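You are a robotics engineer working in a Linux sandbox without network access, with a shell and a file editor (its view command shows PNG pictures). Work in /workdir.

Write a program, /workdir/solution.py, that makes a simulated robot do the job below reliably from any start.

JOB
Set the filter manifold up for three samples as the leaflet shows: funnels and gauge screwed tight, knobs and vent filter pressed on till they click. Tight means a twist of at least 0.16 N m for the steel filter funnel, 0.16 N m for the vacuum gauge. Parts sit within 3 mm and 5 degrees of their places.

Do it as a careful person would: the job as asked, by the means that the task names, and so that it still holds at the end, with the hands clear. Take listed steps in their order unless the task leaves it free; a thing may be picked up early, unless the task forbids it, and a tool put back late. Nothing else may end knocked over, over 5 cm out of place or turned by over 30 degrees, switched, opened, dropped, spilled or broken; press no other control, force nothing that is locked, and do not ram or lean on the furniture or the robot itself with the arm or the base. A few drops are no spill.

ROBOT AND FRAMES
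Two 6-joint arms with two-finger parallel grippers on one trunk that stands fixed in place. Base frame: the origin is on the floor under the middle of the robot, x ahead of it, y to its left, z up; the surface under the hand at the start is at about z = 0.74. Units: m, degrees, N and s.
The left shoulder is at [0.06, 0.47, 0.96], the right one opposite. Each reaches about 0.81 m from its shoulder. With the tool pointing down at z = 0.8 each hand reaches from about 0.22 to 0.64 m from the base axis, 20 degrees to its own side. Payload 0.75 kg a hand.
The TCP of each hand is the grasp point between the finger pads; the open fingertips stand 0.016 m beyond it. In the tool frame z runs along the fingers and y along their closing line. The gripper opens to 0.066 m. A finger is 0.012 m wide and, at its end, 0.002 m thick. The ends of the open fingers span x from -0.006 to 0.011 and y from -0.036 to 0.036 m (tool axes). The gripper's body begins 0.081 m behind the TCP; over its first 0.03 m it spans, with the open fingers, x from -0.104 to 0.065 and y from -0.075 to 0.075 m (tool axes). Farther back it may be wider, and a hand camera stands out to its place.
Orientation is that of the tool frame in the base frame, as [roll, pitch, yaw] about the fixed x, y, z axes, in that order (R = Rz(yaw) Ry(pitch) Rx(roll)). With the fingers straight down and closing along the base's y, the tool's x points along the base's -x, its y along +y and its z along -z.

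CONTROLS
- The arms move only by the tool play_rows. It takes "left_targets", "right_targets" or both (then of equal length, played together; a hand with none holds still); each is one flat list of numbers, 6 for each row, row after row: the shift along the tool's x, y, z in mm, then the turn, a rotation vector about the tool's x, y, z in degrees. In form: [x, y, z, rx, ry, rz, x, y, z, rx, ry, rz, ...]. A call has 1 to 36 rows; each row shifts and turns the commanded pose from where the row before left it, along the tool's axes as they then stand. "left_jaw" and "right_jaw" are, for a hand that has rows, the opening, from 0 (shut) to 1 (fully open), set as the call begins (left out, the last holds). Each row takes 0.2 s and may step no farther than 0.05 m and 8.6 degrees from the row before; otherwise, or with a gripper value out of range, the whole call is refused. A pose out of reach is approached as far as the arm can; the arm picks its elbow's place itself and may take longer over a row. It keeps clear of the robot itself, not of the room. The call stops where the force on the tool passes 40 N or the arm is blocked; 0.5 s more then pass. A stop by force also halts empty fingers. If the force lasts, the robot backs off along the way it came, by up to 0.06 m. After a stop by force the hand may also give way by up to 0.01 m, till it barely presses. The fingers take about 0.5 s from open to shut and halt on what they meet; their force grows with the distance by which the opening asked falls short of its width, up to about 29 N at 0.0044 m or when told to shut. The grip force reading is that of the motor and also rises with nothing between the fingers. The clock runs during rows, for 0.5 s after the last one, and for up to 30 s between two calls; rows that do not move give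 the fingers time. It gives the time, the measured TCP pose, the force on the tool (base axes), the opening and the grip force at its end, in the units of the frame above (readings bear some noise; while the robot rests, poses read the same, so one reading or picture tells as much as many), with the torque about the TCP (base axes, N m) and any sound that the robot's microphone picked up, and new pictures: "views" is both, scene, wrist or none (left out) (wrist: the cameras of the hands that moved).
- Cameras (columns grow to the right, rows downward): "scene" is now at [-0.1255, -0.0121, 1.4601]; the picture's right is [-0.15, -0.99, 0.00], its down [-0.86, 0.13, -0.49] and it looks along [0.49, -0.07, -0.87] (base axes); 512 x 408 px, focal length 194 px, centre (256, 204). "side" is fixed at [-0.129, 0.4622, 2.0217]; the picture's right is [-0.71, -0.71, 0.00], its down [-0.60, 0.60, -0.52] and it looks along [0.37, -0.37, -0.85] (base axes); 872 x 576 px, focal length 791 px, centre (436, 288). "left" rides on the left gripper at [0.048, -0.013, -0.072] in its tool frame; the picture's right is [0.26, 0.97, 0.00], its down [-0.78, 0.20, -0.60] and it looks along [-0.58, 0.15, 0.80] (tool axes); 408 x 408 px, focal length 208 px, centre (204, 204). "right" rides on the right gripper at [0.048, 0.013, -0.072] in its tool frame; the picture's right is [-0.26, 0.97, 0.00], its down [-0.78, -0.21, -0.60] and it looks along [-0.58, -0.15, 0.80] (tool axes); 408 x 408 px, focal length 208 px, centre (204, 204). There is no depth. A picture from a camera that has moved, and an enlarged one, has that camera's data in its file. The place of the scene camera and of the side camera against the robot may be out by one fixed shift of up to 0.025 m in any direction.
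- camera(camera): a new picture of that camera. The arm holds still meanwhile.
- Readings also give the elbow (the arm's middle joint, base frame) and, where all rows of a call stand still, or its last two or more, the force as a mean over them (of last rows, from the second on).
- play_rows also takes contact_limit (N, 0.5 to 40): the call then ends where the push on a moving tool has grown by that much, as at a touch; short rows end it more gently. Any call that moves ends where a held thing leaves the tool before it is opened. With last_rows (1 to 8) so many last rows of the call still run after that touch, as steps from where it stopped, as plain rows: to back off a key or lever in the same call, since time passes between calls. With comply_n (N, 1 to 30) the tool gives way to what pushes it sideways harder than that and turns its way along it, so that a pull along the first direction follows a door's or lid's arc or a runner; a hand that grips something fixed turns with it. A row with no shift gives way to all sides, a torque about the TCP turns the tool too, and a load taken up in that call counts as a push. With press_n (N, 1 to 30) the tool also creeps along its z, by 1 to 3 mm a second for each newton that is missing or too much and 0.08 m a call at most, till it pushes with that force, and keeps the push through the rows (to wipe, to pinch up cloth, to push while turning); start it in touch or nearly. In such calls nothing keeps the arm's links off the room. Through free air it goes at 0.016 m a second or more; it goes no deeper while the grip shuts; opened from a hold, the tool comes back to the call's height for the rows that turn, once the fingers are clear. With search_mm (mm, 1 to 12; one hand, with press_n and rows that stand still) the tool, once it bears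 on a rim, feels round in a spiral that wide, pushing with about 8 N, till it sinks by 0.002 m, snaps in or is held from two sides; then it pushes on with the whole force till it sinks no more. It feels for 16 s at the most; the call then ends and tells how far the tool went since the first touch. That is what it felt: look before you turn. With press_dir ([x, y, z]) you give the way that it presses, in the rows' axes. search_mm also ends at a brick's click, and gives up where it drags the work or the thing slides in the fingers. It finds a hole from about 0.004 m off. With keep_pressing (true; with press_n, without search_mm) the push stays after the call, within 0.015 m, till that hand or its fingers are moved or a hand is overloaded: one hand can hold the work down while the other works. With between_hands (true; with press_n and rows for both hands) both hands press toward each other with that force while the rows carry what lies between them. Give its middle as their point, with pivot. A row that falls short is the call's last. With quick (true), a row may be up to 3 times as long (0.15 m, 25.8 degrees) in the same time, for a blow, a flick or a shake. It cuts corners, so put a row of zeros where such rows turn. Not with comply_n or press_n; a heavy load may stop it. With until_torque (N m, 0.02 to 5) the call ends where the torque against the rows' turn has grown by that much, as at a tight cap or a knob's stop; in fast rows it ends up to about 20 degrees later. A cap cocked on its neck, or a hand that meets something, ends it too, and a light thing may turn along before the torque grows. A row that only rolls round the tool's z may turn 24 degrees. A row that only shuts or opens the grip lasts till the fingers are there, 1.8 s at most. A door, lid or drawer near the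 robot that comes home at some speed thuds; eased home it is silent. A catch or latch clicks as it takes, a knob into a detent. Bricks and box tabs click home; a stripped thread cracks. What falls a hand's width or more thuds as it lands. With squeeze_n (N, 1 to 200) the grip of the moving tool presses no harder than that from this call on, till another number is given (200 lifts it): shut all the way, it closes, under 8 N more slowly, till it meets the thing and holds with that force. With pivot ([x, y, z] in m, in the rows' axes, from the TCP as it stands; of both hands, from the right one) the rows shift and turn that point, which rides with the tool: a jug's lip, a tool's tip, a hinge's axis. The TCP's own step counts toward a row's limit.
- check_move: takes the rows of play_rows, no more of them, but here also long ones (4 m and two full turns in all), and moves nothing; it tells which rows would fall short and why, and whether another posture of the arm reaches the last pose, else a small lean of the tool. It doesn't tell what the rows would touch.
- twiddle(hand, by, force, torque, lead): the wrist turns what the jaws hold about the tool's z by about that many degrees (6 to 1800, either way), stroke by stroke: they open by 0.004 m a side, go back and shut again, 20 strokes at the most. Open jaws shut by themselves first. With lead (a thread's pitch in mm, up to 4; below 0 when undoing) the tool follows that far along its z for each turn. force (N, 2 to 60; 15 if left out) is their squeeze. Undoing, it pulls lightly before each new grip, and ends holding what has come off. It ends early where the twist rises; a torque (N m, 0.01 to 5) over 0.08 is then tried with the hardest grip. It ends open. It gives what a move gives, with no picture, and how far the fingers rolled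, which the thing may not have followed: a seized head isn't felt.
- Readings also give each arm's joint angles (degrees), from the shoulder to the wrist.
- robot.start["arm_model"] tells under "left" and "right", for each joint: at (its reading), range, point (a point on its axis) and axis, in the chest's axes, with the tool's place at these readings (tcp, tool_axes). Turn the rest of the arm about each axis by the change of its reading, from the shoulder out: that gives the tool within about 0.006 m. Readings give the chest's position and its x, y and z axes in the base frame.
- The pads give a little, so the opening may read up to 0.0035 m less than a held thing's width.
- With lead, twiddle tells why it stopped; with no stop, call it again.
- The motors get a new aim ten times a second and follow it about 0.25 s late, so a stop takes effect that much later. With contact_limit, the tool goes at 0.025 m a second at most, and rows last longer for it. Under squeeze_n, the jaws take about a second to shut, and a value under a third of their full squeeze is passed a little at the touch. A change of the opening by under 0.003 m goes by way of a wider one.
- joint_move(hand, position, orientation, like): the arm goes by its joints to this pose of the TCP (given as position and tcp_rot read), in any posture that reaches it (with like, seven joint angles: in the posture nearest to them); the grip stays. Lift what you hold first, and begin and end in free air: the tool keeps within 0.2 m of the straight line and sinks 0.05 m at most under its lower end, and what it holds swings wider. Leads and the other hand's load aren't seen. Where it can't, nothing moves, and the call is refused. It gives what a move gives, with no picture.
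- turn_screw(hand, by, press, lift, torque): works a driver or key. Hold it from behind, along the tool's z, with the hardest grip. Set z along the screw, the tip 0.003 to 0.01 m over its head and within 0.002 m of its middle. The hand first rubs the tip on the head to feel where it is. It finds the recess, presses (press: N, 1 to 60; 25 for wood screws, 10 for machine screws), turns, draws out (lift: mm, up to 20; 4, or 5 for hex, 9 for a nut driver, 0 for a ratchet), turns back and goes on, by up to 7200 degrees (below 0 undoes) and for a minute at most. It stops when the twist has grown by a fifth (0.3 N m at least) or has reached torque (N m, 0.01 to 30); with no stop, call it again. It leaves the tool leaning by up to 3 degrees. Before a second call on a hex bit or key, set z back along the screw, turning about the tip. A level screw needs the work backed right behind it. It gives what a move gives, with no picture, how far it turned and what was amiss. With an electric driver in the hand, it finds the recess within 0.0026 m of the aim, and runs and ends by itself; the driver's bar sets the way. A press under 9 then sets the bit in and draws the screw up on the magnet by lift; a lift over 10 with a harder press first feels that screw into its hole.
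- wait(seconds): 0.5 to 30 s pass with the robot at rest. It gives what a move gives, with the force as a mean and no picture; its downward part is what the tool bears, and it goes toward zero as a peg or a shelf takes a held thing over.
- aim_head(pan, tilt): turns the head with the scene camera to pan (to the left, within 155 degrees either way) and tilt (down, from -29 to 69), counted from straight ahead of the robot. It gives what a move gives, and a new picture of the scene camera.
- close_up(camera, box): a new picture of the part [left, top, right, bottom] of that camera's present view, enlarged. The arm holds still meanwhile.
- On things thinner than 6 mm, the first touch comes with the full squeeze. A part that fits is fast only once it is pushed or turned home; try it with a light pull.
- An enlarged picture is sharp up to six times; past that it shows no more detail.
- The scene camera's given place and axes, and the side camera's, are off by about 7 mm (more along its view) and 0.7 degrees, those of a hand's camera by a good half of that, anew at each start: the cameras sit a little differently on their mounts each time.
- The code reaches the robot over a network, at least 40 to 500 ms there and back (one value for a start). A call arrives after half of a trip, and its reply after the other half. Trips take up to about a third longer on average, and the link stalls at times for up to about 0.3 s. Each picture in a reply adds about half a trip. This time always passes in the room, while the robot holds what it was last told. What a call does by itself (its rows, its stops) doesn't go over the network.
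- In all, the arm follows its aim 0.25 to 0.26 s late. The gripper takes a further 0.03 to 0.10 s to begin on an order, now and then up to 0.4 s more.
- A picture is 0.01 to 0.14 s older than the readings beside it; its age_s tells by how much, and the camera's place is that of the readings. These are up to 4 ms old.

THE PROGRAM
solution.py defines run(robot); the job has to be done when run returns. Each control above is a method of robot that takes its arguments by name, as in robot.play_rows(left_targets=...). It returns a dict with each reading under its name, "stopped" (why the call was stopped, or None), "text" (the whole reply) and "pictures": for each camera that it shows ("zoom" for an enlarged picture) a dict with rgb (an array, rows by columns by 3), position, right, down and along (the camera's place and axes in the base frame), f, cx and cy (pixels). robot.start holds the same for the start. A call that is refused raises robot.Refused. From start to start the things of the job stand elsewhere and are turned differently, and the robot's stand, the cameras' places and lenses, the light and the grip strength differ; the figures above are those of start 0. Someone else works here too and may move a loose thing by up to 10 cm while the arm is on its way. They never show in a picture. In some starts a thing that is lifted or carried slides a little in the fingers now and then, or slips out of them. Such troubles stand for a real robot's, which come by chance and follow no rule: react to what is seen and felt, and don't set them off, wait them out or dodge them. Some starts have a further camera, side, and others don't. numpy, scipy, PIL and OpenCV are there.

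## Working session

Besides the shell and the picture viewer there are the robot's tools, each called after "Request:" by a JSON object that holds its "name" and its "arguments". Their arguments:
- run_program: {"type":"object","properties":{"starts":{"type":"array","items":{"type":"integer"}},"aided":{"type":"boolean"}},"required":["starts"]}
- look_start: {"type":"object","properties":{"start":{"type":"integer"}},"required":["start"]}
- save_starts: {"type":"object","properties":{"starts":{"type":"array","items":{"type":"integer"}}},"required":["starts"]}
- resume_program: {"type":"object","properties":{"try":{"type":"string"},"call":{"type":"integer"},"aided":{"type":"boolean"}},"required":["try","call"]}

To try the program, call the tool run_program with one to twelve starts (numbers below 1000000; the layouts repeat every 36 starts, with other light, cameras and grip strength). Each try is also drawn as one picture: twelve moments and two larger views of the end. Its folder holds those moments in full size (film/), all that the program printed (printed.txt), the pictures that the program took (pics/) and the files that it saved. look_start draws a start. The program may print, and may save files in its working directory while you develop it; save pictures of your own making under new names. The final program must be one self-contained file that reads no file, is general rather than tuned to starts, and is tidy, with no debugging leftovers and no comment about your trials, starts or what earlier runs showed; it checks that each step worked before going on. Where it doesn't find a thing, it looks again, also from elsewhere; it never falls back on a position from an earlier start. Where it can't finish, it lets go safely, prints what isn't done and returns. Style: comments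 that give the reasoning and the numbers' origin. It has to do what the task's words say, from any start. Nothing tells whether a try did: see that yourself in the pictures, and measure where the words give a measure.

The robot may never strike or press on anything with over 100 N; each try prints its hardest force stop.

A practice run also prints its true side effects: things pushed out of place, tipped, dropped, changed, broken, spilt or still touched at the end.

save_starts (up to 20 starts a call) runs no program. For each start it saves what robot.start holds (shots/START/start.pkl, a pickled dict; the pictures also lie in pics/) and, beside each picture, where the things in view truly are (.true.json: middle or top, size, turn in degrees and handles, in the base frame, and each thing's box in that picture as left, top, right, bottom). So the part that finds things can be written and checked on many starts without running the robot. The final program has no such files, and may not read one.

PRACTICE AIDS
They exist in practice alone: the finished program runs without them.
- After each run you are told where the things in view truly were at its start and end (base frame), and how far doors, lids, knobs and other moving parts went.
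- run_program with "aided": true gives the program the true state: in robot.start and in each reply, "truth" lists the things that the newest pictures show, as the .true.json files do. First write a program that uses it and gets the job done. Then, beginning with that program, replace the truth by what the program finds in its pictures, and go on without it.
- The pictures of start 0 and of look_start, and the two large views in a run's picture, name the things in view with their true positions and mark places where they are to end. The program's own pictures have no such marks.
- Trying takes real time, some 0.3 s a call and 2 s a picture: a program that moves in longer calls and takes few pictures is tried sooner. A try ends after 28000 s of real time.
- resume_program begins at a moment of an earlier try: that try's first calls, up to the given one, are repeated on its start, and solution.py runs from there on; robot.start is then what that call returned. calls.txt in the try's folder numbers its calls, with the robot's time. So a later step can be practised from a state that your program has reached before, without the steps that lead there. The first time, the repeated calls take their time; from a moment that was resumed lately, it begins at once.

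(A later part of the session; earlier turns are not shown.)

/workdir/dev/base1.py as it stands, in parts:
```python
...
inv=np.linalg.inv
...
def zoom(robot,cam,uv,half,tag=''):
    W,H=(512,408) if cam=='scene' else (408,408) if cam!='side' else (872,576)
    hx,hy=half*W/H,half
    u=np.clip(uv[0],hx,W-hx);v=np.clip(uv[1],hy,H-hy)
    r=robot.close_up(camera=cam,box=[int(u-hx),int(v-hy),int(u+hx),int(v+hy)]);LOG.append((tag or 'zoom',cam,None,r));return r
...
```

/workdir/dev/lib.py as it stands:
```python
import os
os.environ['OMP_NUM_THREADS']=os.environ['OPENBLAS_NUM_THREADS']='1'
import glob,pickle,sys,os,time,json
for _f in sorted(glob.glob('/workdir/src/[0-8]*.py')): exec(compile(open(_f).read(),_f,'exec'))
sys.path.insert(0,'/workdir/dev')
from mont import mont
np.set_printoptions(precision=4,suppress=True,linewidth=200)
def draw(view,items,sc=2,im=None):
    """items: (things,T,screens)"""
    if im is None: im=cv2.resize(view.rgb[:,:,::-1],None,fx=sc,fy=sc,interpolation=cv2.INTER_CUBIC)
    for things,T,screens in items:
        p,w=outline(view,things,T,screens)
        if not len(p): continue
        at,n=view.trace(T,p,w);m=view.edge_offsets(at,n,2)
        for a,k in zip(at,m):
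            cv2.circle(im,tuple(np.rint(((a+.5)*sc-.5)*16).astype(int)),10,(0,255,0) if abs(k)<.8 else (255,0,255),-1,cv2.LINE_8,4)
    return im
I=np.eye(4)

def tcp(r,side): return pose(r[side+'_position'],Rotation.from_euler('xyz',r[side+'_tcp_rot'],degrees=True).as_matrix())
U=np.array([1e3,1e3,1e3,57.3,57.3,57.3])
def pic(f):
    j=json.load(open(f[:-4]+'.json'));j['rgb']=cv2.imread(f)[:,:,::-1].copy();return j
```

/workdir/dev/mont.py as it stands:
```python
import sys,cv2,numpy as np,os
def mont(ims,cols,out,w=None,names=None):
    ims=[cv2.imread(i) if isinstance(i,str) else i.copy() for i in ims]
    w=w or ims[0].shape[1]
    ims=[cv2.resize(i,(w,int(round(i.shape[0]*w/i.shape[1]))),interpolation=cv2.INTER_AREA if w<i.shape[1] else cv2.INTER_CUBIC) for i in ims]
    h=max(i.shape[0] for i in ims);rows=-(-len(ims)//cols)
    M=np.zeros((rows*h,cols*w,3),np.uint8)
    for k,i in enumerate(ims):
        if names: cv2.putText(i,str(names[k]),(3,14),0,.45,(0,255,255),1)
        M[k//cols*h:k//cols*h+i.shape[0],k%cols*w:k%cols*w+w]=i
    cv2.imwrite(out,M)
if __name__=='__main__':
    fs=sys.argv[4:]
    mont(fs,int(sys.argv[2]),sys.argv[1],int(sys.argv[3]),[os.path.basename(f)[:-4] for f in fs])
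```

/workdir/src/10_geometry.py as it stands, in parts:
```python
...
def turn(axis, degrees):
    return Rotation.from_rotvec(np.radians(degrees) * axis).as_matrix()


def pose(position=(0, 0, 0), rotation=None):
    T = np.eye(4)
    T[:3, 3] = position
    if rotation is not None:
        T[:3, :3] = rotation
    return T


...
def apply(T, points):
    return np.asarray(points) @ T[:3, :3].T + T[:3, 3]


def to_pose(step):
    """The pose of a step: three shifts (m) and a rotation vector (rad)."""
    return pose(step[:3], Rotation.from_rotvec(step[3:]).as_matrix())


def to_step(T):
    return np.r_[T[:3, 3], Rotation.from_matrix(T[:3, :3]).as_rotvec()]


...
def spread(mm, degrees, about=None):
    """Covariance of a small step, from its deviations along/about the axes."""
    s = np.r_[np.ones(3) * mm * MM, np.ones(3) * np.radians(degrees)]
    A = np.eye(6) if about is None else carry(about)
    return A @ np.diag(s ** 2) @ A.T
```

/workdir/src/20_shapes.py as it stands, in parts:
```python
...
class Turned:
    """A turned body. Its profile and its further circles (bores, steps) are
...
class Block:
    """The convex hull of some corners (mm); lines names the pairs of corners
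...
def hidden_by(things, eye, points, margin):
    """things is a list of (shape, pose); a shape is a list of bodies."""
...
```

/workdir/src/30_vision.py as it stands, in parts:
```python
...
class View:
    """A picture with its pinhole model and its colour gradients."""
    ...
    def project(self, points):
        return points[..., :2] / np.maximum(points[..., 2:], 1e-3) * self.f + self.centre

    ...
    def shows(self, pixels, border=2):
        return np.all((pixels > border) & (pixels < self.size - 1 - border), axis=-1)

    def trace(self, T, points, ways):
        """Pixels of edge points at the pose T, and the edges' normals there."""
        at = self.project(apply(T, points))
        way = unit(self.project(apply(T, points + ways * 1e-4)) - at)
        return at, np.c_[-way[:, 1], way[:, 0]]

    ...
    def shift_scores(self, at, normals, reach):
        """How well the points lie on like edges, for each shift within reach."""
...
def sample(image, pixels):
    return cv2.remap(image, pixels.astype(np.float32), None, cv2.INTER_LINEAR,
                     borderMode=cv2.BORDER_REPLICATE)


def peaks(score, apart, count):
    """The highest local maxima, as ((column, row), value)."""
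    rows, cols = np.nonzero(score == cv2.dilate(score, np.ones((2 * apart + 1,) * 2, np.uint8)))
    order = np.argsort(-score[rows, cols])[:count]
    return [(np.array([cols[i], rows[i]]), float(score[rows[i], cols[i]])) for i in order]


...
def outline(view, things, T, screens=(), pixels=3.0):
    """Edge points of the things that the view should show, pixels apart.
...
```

View /workdir/v/a.png

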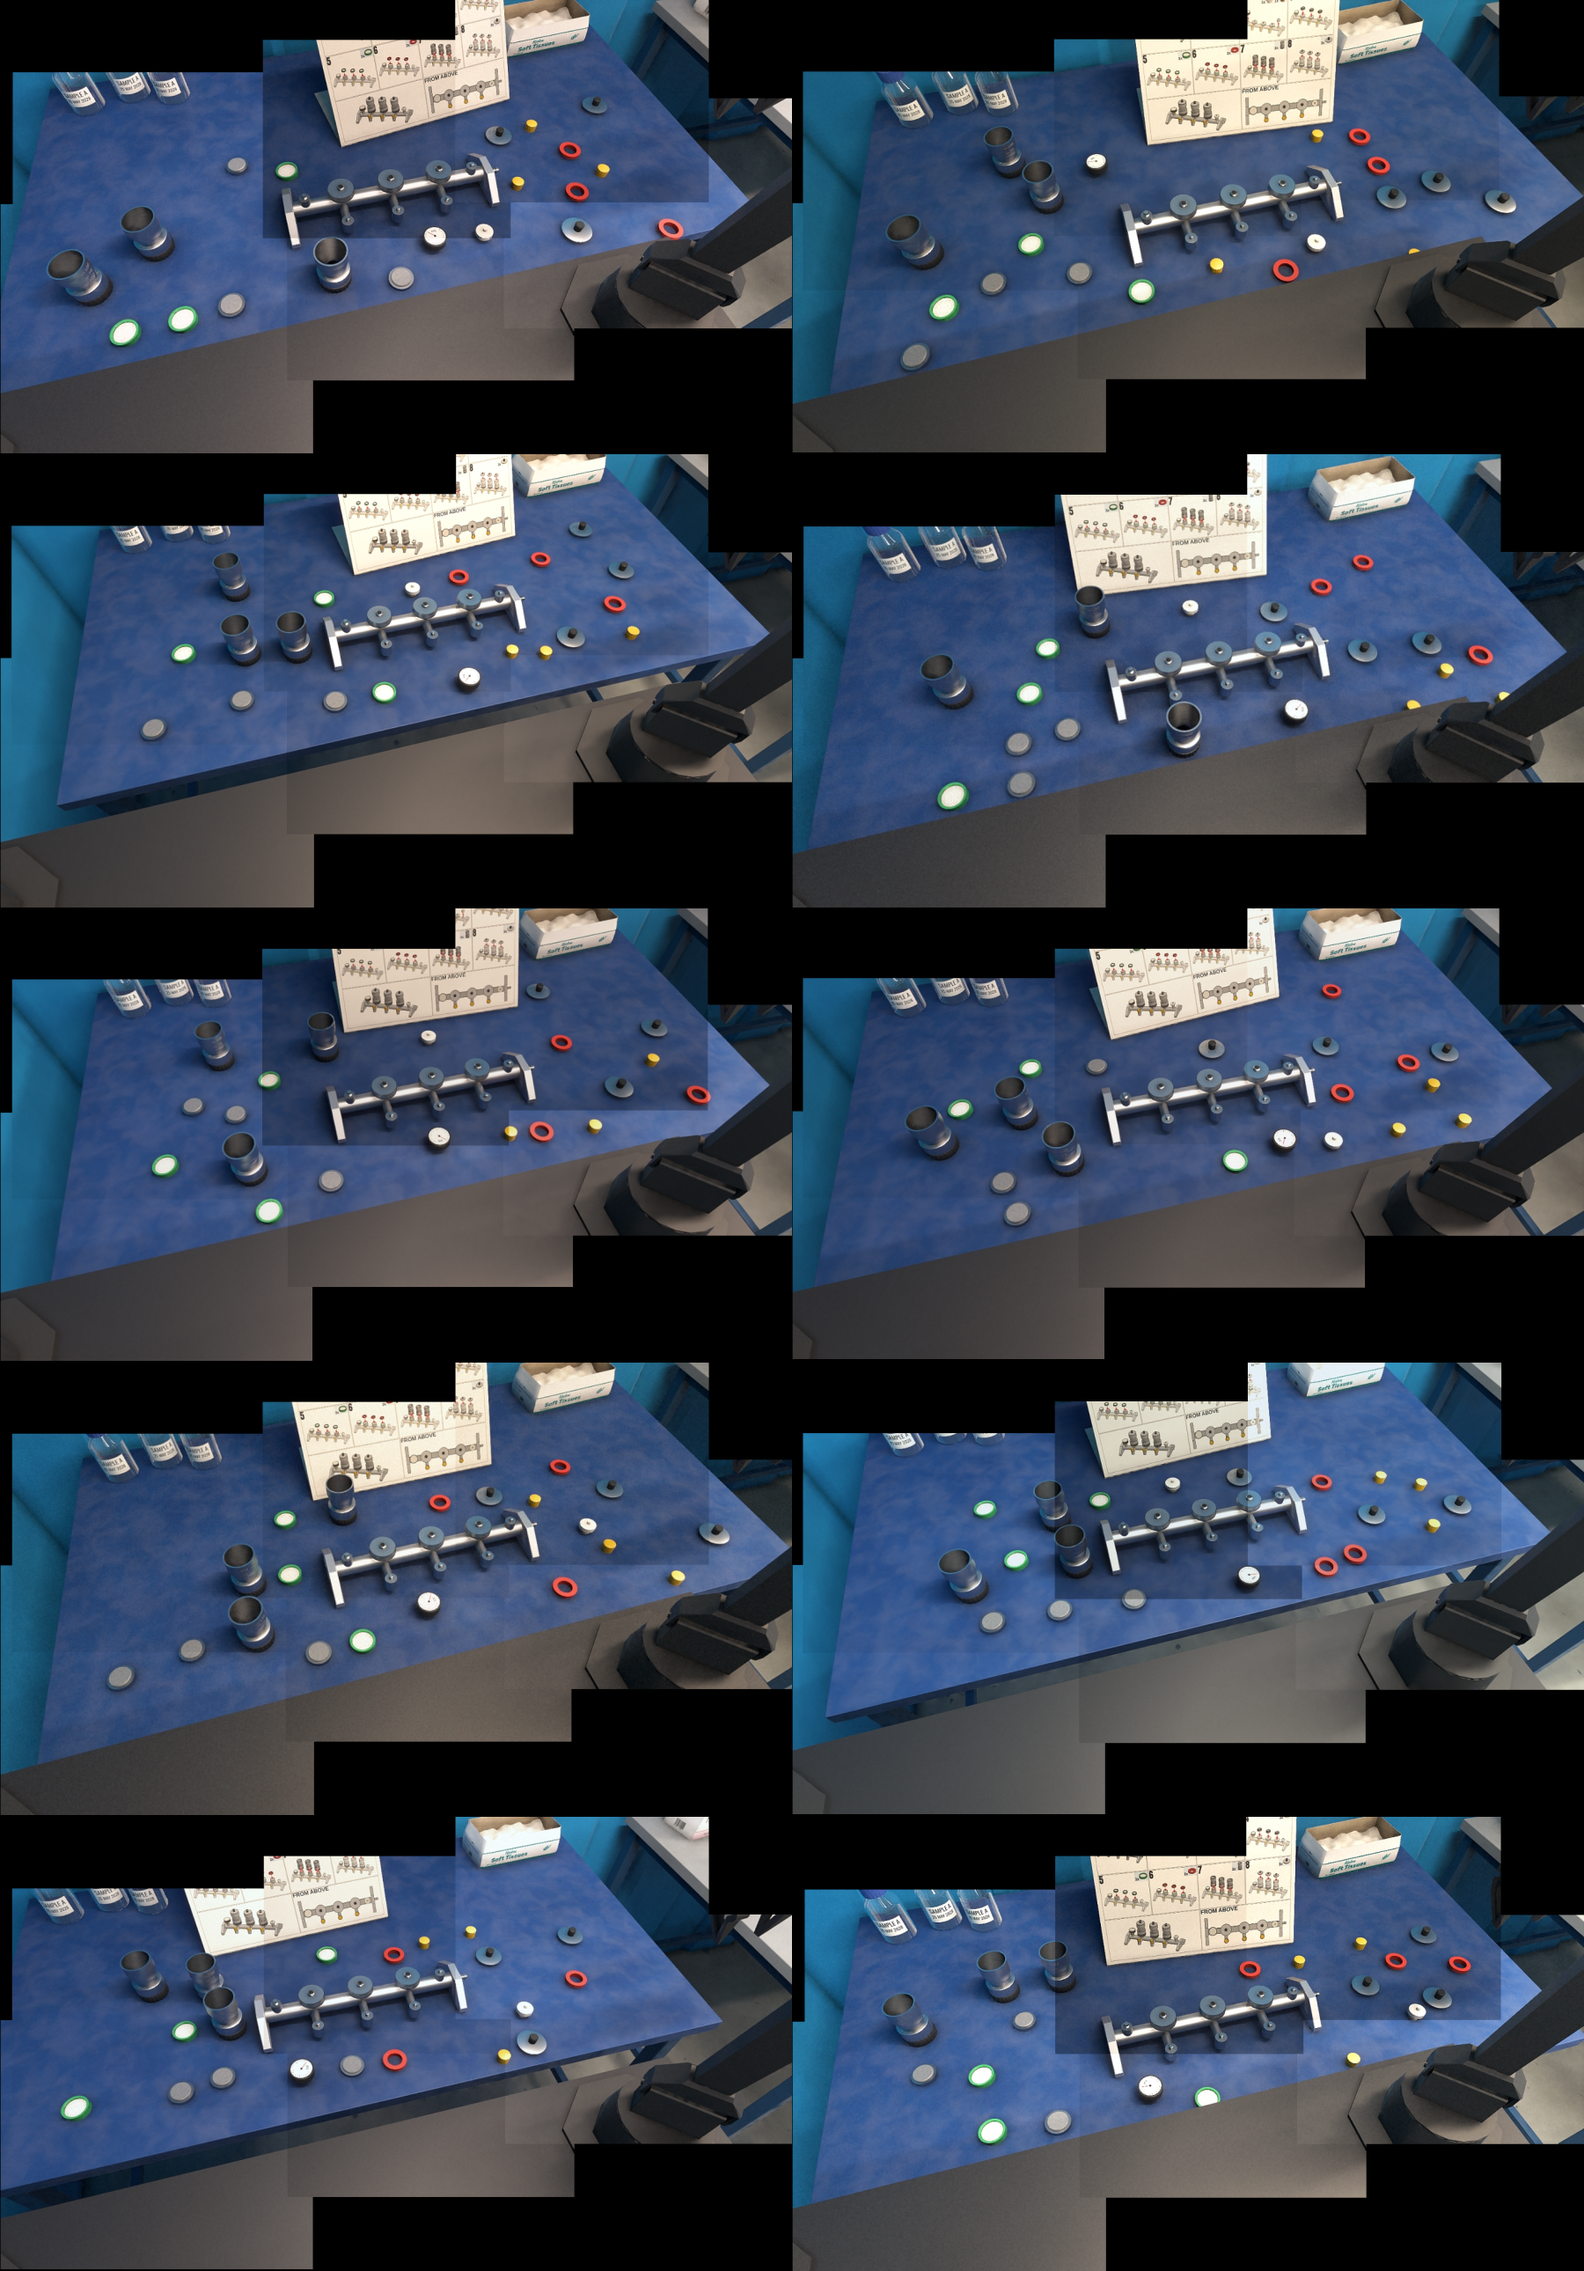

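```bash
cd /workdir && ls runs/003_start0/film runs/005_start0/film | head -20; python dev/mont.py v/a.png 2 800 shots/0/pics/000_side.png runs/003_start0/pics/074_zoom.png runs/003_start0/pics/075_zoom.png runs/006_start0/film/$(ls runs/006_start0/film | sed -n 6p)
```

```text
runs/003_start0/film:
00_0s.png
01_5s.png
02_16s.png
03_22s.png
04_27s.png
05_33s.png
06_44s.png
07_49s.png
08_55s.png
09_60s.png
10_63s.png
11_68s.png

runs/005_start0/film:
00_0s.png
01_8s.png
02_18s.png
03_24s.png
04_31s.png
```

View /workdir/v/a.png

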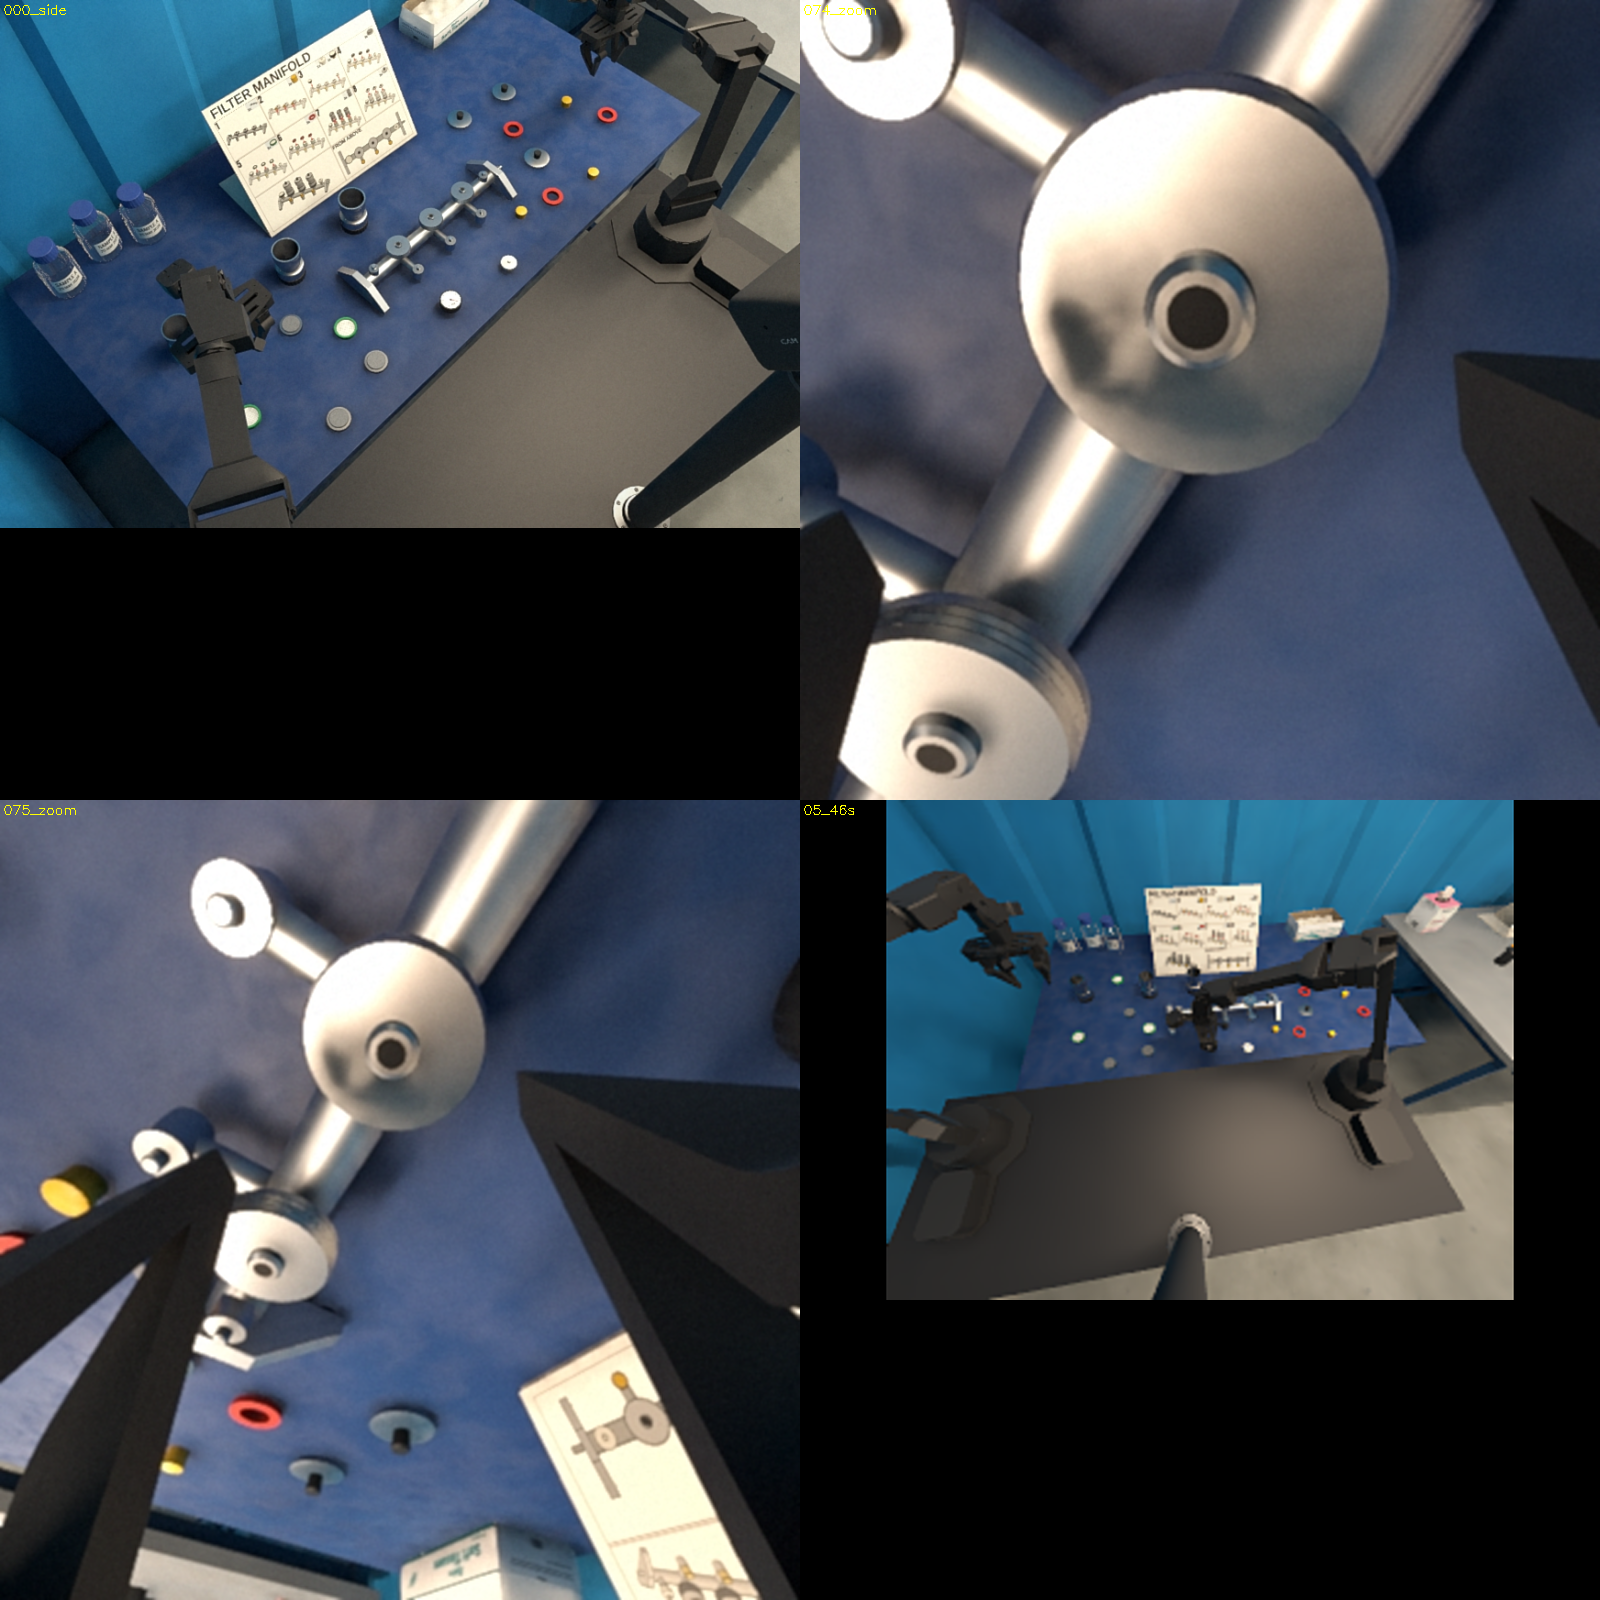

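```bash
cd /workdir && cat > src/40_things.py <<'E'

# --------------------------------------------------------------------------
# The things of the job. Sizes (mm) are measured on their outlines.
# --------------------------------------------------------------------------

TABLE = 0.74


class Kind:
    """A kind of part, with its origin in the middle of its underside.
    tip: how high the fingertips stand when they hold it; width: the grip there.
    paint: rings (radius, height, colour) by which it is told from the others."""

    def __init__(self, name, profile, circles, tip, width, paint):
        self.name, self.tip, self.width, self.paint = name, tip * MM, width * MM, paint
        self.shape = [Turned(profile, circles)]
        self.radius, self.height = np.max(profile, 0) * MM


KNOB = Kind("valve knob", [(12.2, 0), (12.2, 18)], [],
            tip=4, width=24, paint=[(3, 18, "yellow"), (9, 18, "yellow")])
GAUGE = Kind("vacuum gauge", [(7, 0), (7, 14.5), (22, 14.5), (22, 31), (19.2, 32)], [],
             tip=9, width=44, paint=[(8, 32, "white"), (16, 32, "white"), (22, 26, "black")])
VENT = Kind("vent filter", [(8, 0), (8, 9.8), (17, 9.8), (17, 18.3), (3.8, 18.3), (3.8, 26.6)], [],
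            tip=8, width=34, paint=[(7, 18.3, "white"), (14, 18.3, "white")])
SUPPORT = Kind("filter support", [(22, 0), (22, 9), (18, 9), (18, 12), (16.75, 13)], [],
               tip=1.5, width=44, paint=[(5, 13, "grey"), (14, 13, "grey")])
HOLDER = Kind("membrane holder", [(22, 0), (22, 11)], [(18.6, 11)],
              tip=2.5, width=44, paint=[(20.3, 11, "green"), (9, 11, "white")])
RING = Kind("seal ring", [(17.5, 0), (17.5, 3.9), (22, 3.9), (22, 11)], [(13.7, 11)],
            tip=5, width=44, paint=[(16, 11, "red"), (20, 11, "red")])
FUNNEL = Kind("funnel", [(28.5, 0), (28.5, 17.3), (28.3, 38.2), (22.4, 43.7), (28, 79), (28, 92)], [(25.1, 92)],
              tip=72, width=56, paint=[(16, 92, "dull"), (28.5, 8, "black")])
LID = Kind("funnel lid", [(22, 0), (22, 5), (28, 5), (28, 8.3), (7.35, 10.4), (8.3, 24.5), (7.1, 26)], [],
           tip=13, width=16, paint=[(4, 26, "black"), (17, 9.5, "bare")])

# The manifold's origin is on the table under its middle station; its valves
# point to -x and its hose nipple to -y.
STATIONS = (96, 0, -96)
DISC_TOP, VALVE_X, VALVE_TOP, PORT_Y, PORT_TOP = 62.2, -56.5, 36, 164.4, 54.2


def manifold_shape():
    shape = [Turned([(15.2, -189), (15.2, 189)], at=(0, 0, 26.4), axis=Y, ends=False)]
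    for y in STATIONS:
        disc = [(24, -14.4), (24, 0), (7, 0)]
        shape += [Turned(disc + [(7, 4.2), (6, 5.2)], disc + [(3.85, 5.2)], (0, y, DISC_TOP), ends=False),
                  Turned([(11.4, -23.3), (11.4, 0), (4, 0), (4, 8.7)], at=(VALVE_X, y, VALVE_TOP)),
                  Turned([(5.7, VALVE_X), (5.7, 0)], at=(0, y, 26.4), axis=X, ends=False)]
    foot = [(-68.7, 0), (-68.7, 11.2), (-22.4, 47.7), (22.4, 47.7), (68.7, 11.2), (68.7, 0)]
    lines = [(k + i, k + (i + 1) % 6) for k in (0, 6) for i in range(6)] + [(i, i + 6) for i in range(6)]
    for side, peg in ((1, 9.3), (-1, 6.5)):
        shape += [Turned([(10.2, -27.8), (10.2, 0), (3.9, 0), (3.9, peg)], at=(0, side * PORT_Y, PORT_TOP)),
                  Block([(x, side * y, z) for y in (188.8, 204.5) for x, z in foot], lines)]
    return shape


MANIFOLD = manifold_shape()


def fingers(opening):
    """The two wedge-shaped fingers in the tool frame."""
    corners = np.array([(9.14, 0, 16.25), (-0.91, 0, 16), (8.86, 2.17, 16.25), (-25.96, 6.8, -55),
                        (20.46, 25.52, -40), (20.09, 5.36, -40), (-25.96, 20, -55)])
    corners[:, 1] += opening / MM / 2 + 0.23
    return [Block(corners * (1, side, 1), [(0, 1), (1, 3), (2, 4), (0, 5)]) for side in (1, -1)]

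E
cd dev && cat > t11.py <<'E'
from lib import *
def find_manifold(views):
    slid=[]
    for view in views:
        for x in (.35,.45,.55):
            for y in np.arange(-.4,.01,.1):
                if not view.shows(view.project(apply(inv(view.told),[x,y,TABLE]))): continue
                G=inv(view.told)@pose([x,y,TABLE]);points,ways=outline(view,[(MANIFOLD,I)],G,pixels=8)
                for yaw in range(-15,16,3):
                    score=view.shift_scores(*view.trace(G@pose(rotation=turn(Z,yaw)),points,ways),60)
                    (spot,value),=peaks(score,4,1)
                    d=view.told[:3,:3]@view.ray(view.project(G[:3,3])+spot-60);o=view.told[:3,3]
                    slid.append((value*len(points),view,pose(o+d*(TABLE-o[2])/d[2],turn(Z,yaw))))
    out=[]
    for _,view,P in sorted(slid,key=lambda s:-s[0])[:4]:
        G=inv(view.told)@P;cam=spread(15,.7,inv(G));cov=cam+spread(np.array([15,15,.01]),np.array([.01,.01,2]))
        f=fit(view,[(MANIFOLD,I)],G,cov,tries=40);out.append((f.count,f,view,P))
    return out
if __name__=='__main__':
  for s in (1,4,5,6,8,9,10,11,12,13):
    V=[View(pic(f)) for f in sorted(glob.glob(f'../runs/007_start{s}/pics/*zoom.png'))];t=time.time()
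    o=find_manifold(V);_,f,v,P=max(o,key=lambda k:k[0])
    print(s,round(time.time()-t,1),[(k[0],round(k[1].share,2)) for k in o],(to_step(v.told@f.T)*U).round(1))
E
python t11.py
```

```text
1 7.6 [(832, 0.75), (939, 0.74), (400, 0.38), (436, 0.41)] [ 435.8 -185.2  745.2    0.3    0.3   -0.3]
4 6.0 [(914, 0.77), (912, 0.77), (684, 0.74), (416, 0.41)] [ 373.4 -265.7  744.5   -0.2    0.    -0.4]
5 6.3 [(865, 0.76), (464, 0.37), (413, 0.52), (864, 0.76)] [ 502.3 -275.5  728.5   -0.2    0.5   -0.5]
6 6.1 [(936, 0.79), (386, 0.4), (936, 0.79), (403, 0.36)] [ 375.8 -236.6  746.1    0.2   -0.2   -0.6]
8 6.2 [(792, 0.72), (787, 0.75), (787, 0.75), (444, 0.35)] [ 451.2 -274.1  732.4   -0.5    0.4   -0.9]
9 6.1 [(927, 0.78), (851, 0.79), (457, 0.37), (400, 0.43)] [ 442.8 -242.2  743.8   -0.1    0.3   -0.9]
10 6.8 [(827, 0.74), (825, 0.74), (415, 0.4), (384, 0.43)] [ 423.2 -263.8  749.4   -0.7    0.6    0.7]
11 6.5 [(518, 0.72), (891, 0.72), (893, 0.73), (519, 0.73)] [ 506.5 -249.4  746.8   -0.     0.2    0.7]
12 6.7 [(891, 0.76), (358, 0.54), (437, 0.36), (891, 0.76)] [ 481.9 -135.7  739.1    0.6    0.1    0. ]
13 6.9 [(942, 0.8), (943, 0.8), (855, 0.76), (403, 0.36)] [ 401.3 -233.   741.6   -0.     0.2    0.4]
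```

```bash
cd /workdir/dev && cat >> lib.py <<'E'
def truth(s):
    NM={'steel filter funnel':FUNNEL,'green membrane holder':HOLDER,'steel filter support':SUPPORT,'red seal ring':RING,'funnel lid':LID,'yellow valve knob':KNOB}
    o={}
    for f in glob.glob(f'/workdir/shots/{s%36}/pics/*.true.json'):
        for t in json.load(open(f))['things']: o[(t['name'],round(t['centre'][0],3),round(t['centre'][1],3))]=(NM[t['name']],np.array([*t['centre'][:2],.74]))
    return list(o.values())
E
cat > t12.py <<'E'
from t11 import *
from scipy.optimize import least_squares
from collections import defaultdict
S=defaultdict(list);CAM={}
def ring(r,z): a=np.linspace(0,6.283,24,endpoint=False);return np.c_[r*np.cos(a),r*np.sin(a),z+0*a]*MM
for s in (1,4,5,6,8,9,10,11,12,13):
    V=[View(pic(f)) for f in sorted(glob.glob(f'../runs/007_start{s}/pics/*zoom.png'))];obs=[]
    for v in V:
        for k,p in truth(s):
            G=inv(v.told)@pose(p)
            if not v.shows(v.project(G[:3,3]),40): continue
            f=fit(v,[(k.shape,I)],G,spread(np.array([12,12,.1]),.01),tries=2)
            if f.share>.55: obs.append((v,p,v.project(f.T[:3,3]),k,f))
    def res(x): return np.concatenate([(v.project(apply(inv(v.told@to_pose(x)),P))-u) for v,P,u,k,f in obs]+[x[:3]/.03,x[3:]/.03])
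    x=least_squares(res,np.zeros(6),loss='soft_l1').x;Wc=V[0].told@to_pose(x)
    _,f,v,P=max(find_manifold(V),key=lambda k:k[0]);M=Wc@f.T;CAM[s]=(Wc,M,f.T)
    g=apply(M,[0,.1644,0]);a=apply(M,[0,.096,0])
    print(s,(x*U).round(1),(to_step(M)*U).round(1),'port',[round(np.hypot(g[0]-.06,g[1]-y),3) for y in (.47,-.47)],'st',round(np.hypot(a[0]-.06,a[1]+.47),3))
    for v,P,u,k,f in obs:
        for r,z,c in k.paint+[(k.radius/MM+10,0,'table')]:
            p=ring(r,z);p=p[~hidden_by([(k.shape,I)],inv(f.T)[:3,3],p,-.0003)]
            if len(p): S[k.name,r,c].append(np.median(sample(v.rgb,v.project(apply(f.T,p))[None])[0],0))
pickle.dump(CAM,open('cam.pkl','wb'))
for k,c in sorted(S.items()):
    c=np.array(c,float);m=c.max(1)+20
    print(k,len(c),np.median(c,0),'max',np.percentile(m-20,[1,50,99]).round(),'r-g',np.percentile((c[:,0]-c[:,1])/m,[1,50,99]).round(2),'b-g',np.percentile((c[:,2]-c[:,1])/m,[1,50,99]).round(2))
E
python t12.py; cd ..; python dev/mont.py v/a.png 6 300 $(ls runs/006_start0/pics/*_{right,left}.png | grep -v 000_)
```

```text
1 [ 9.9 -0.4 11.5  0.1  0.3 -0.5] [ 440.3 -201.3  737.4   -0.2    0.3   -0.1] port [np.float64(0.634), np.float64(0.577)] st 0.527
4 [-13.3  -9.   12.9  -0.2  -0.2  -0.3] [ 389.9 -252.7  737.1   -0.1    0.2   -0.1] port [np.float64(0.649), np.float64(0.505)] st 0.455
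5 [-10.7  15.5 -16.8   0.4  -0.5  -0.3] [ 490.9 -252.6  737.4   -0.1    0.1   -0.1] port [np.float64(0.705), np.float64(0.576)] st 0.533
6 [ 10.1 -14.   17.6  -0.4   0.1  -0.7] [ 390.  -252.   737.    -0.2    0.3   -0.1] port [np.float64(0.648), np.float64(0.505)] st 0.456
8 [ -4.8  10.4 -14.1  -0.   -0.8  -0.5] [ 440.6 -252.6  737.    -0.2    0.3   -0.1] port [np.float64(0.676), np.float64(0.539)] st 0.493
9 [18.3  4.2  4.6 -0.  -0.4 -0.7] [ 440.1 -252.1  737.5   -0.2    0.4   -0.1] port [np.float64(0.675), np.float64(0.539)] st 0.493
10 [-12.3  -0.1  17.3   0.3  -0.3   1.1] [ 439.8 -252.5  737.5   -0.     0.1   -0. ] port [np.float64(0.675), np.float64(0.539)] st 0.493
11 [-4.  13.  -0.7 -0.2  0.6  0.6] [ 490.8 -252.4  737.7   -0.1    0.4   -0.1] port [np.float64(0.705), np.float64(0.576)] st 0.533
12 [  0.2 -11.7   7.   -0.1   0.8  -0.4] [ 490.1 -150.9  737.9   -0.2    0.4   -0.1] port [np.float64(0.627), np.float64(0.647)] st 0.598
13 [14.3  7.5  1.1  0.   0.4  0.3] [ 390.2 -252.4  736.9   -0.2    0.2   -0.1] port [np.float64(0.649), np.float64(0.505)] st 0.456
('filter support', 5, 'grey') 33 [161.5 155.  152. ] max [124. 162. 192.] r-g [-0.02  0.02  0.06] b-g [-0.05 -0.01  0.02]
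('filter support', 14, 'grey') 33 [160.5 154.  151. ] max [124. 160. 192.] r-g [-0.02  0.02  0.05] b-g [-0.05 -0.01  0.02]
('filter support', np.float64(32.0), 'table') 33 [ 61.   83.  128.5] max [ 99. 128. 153.] r-g [-0.19 -0.15 -0.1 ] b-g [0.26 0.3  0.33]
('funnel', 16, 'dull') 16 [56.  53.5 52. ] max [40. 56. 78.] r-g [0.   0.03 0.07] b-g [-0.04 -0.01  0.03]
('funnel', 28.5, 'black') 16 [27.5 28.  33. ] max [23. 33. 42.] r-g [-0.16 -0.01  0.02] b-g [0.   0.07 0.17]
('funnel', np.float64(38.5), 'table') 16 [48.75 68.   99.5 ] max [ 78. 100. 129.] r-g [-0.19 -0.16 -0.09] b-g [0.16 0.29 0.32]
('funnel lid', 4, 'black') 41 [68. 67. 69.] max [51. 69. 93.] r-g [-0.05  0.    0.04] b-g [-0.03  0.01  0.04]
('funnel lid', 17, 'bare') 41 [ 98. 124. 141.] max [107. 141. 178.] r-g [-0.21 -0.15 -0.03] b-g [0.02 0.13 0.16]
('funnel lid', np.float64(38.0), 'table') 41 [ 66.   87.5 132. ] max [103. 132. 175.] r-g [-0.2  -0.15 -0.11] b-g [0.24 0.29 0.32]
('membrane holder', 9, 'white') 32 [245.   246.25 240.5 ] max [217. 247. 255.] r-g [-0.04  0.    0.04] b-g [-0.07 -0.02  0.02]
('membrane holder', 20.3, 'green') 32 [ 91.   181.75 114.25] max [143. 182. 222.] r-g [-0.48 -0.46 -0.4 ] b-g [-0.39 -0.34 -0.28]
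('membrane holder', np.float64(32.0), 'table') 32 [ 54.25  77.75 118.5 ] max [ 91. 118. 146.] r-g [-0.21 -0.17 -0.1 ] b-g [0.24 0.29 0.33]
('seal ring', 16, 'red') 43 [241.  96.  84.] max [224. 241. 254.] r-g [0.39 0.56 0.63] b-g [-0.06 -0.05 -0.03]
('seal ring', 20, 'red') 43 [239.  96.  85.] max [221. 239. 253.] r-g [0.38 0.56 0.63] b-g [-0.06 -0.04 -0.02]
('seal ring', np.float64(32.0), 'table') 43 [ 70.5  88.5 132. ] max [101. 132. 167.] r-g [-0.16 -0.14 -0.08] b-g [0.21 0.28 0.32]
('valve knob', 3, 'yellow') 21 [243. 236. 142.] max [237. 243. 255.] r-g [-0.04  0.02  0.16] b-g [-0.53 -0.37 -0.14]
('valve knob', 9, 'yellow') 21 [244. 235. 149.] max [235. 244. 255.] r-g [-0.03  0.03  0.16] b-g [-0.5  -0.35 -0.12]
('valve knob', np.float64(22.2), 'table') 21 [ 72.   89.5 130.5] max [103. 130. 171.] r-g [-0.17 -0.13 -0.07] b-g [0.21 0.28 0.33]
```

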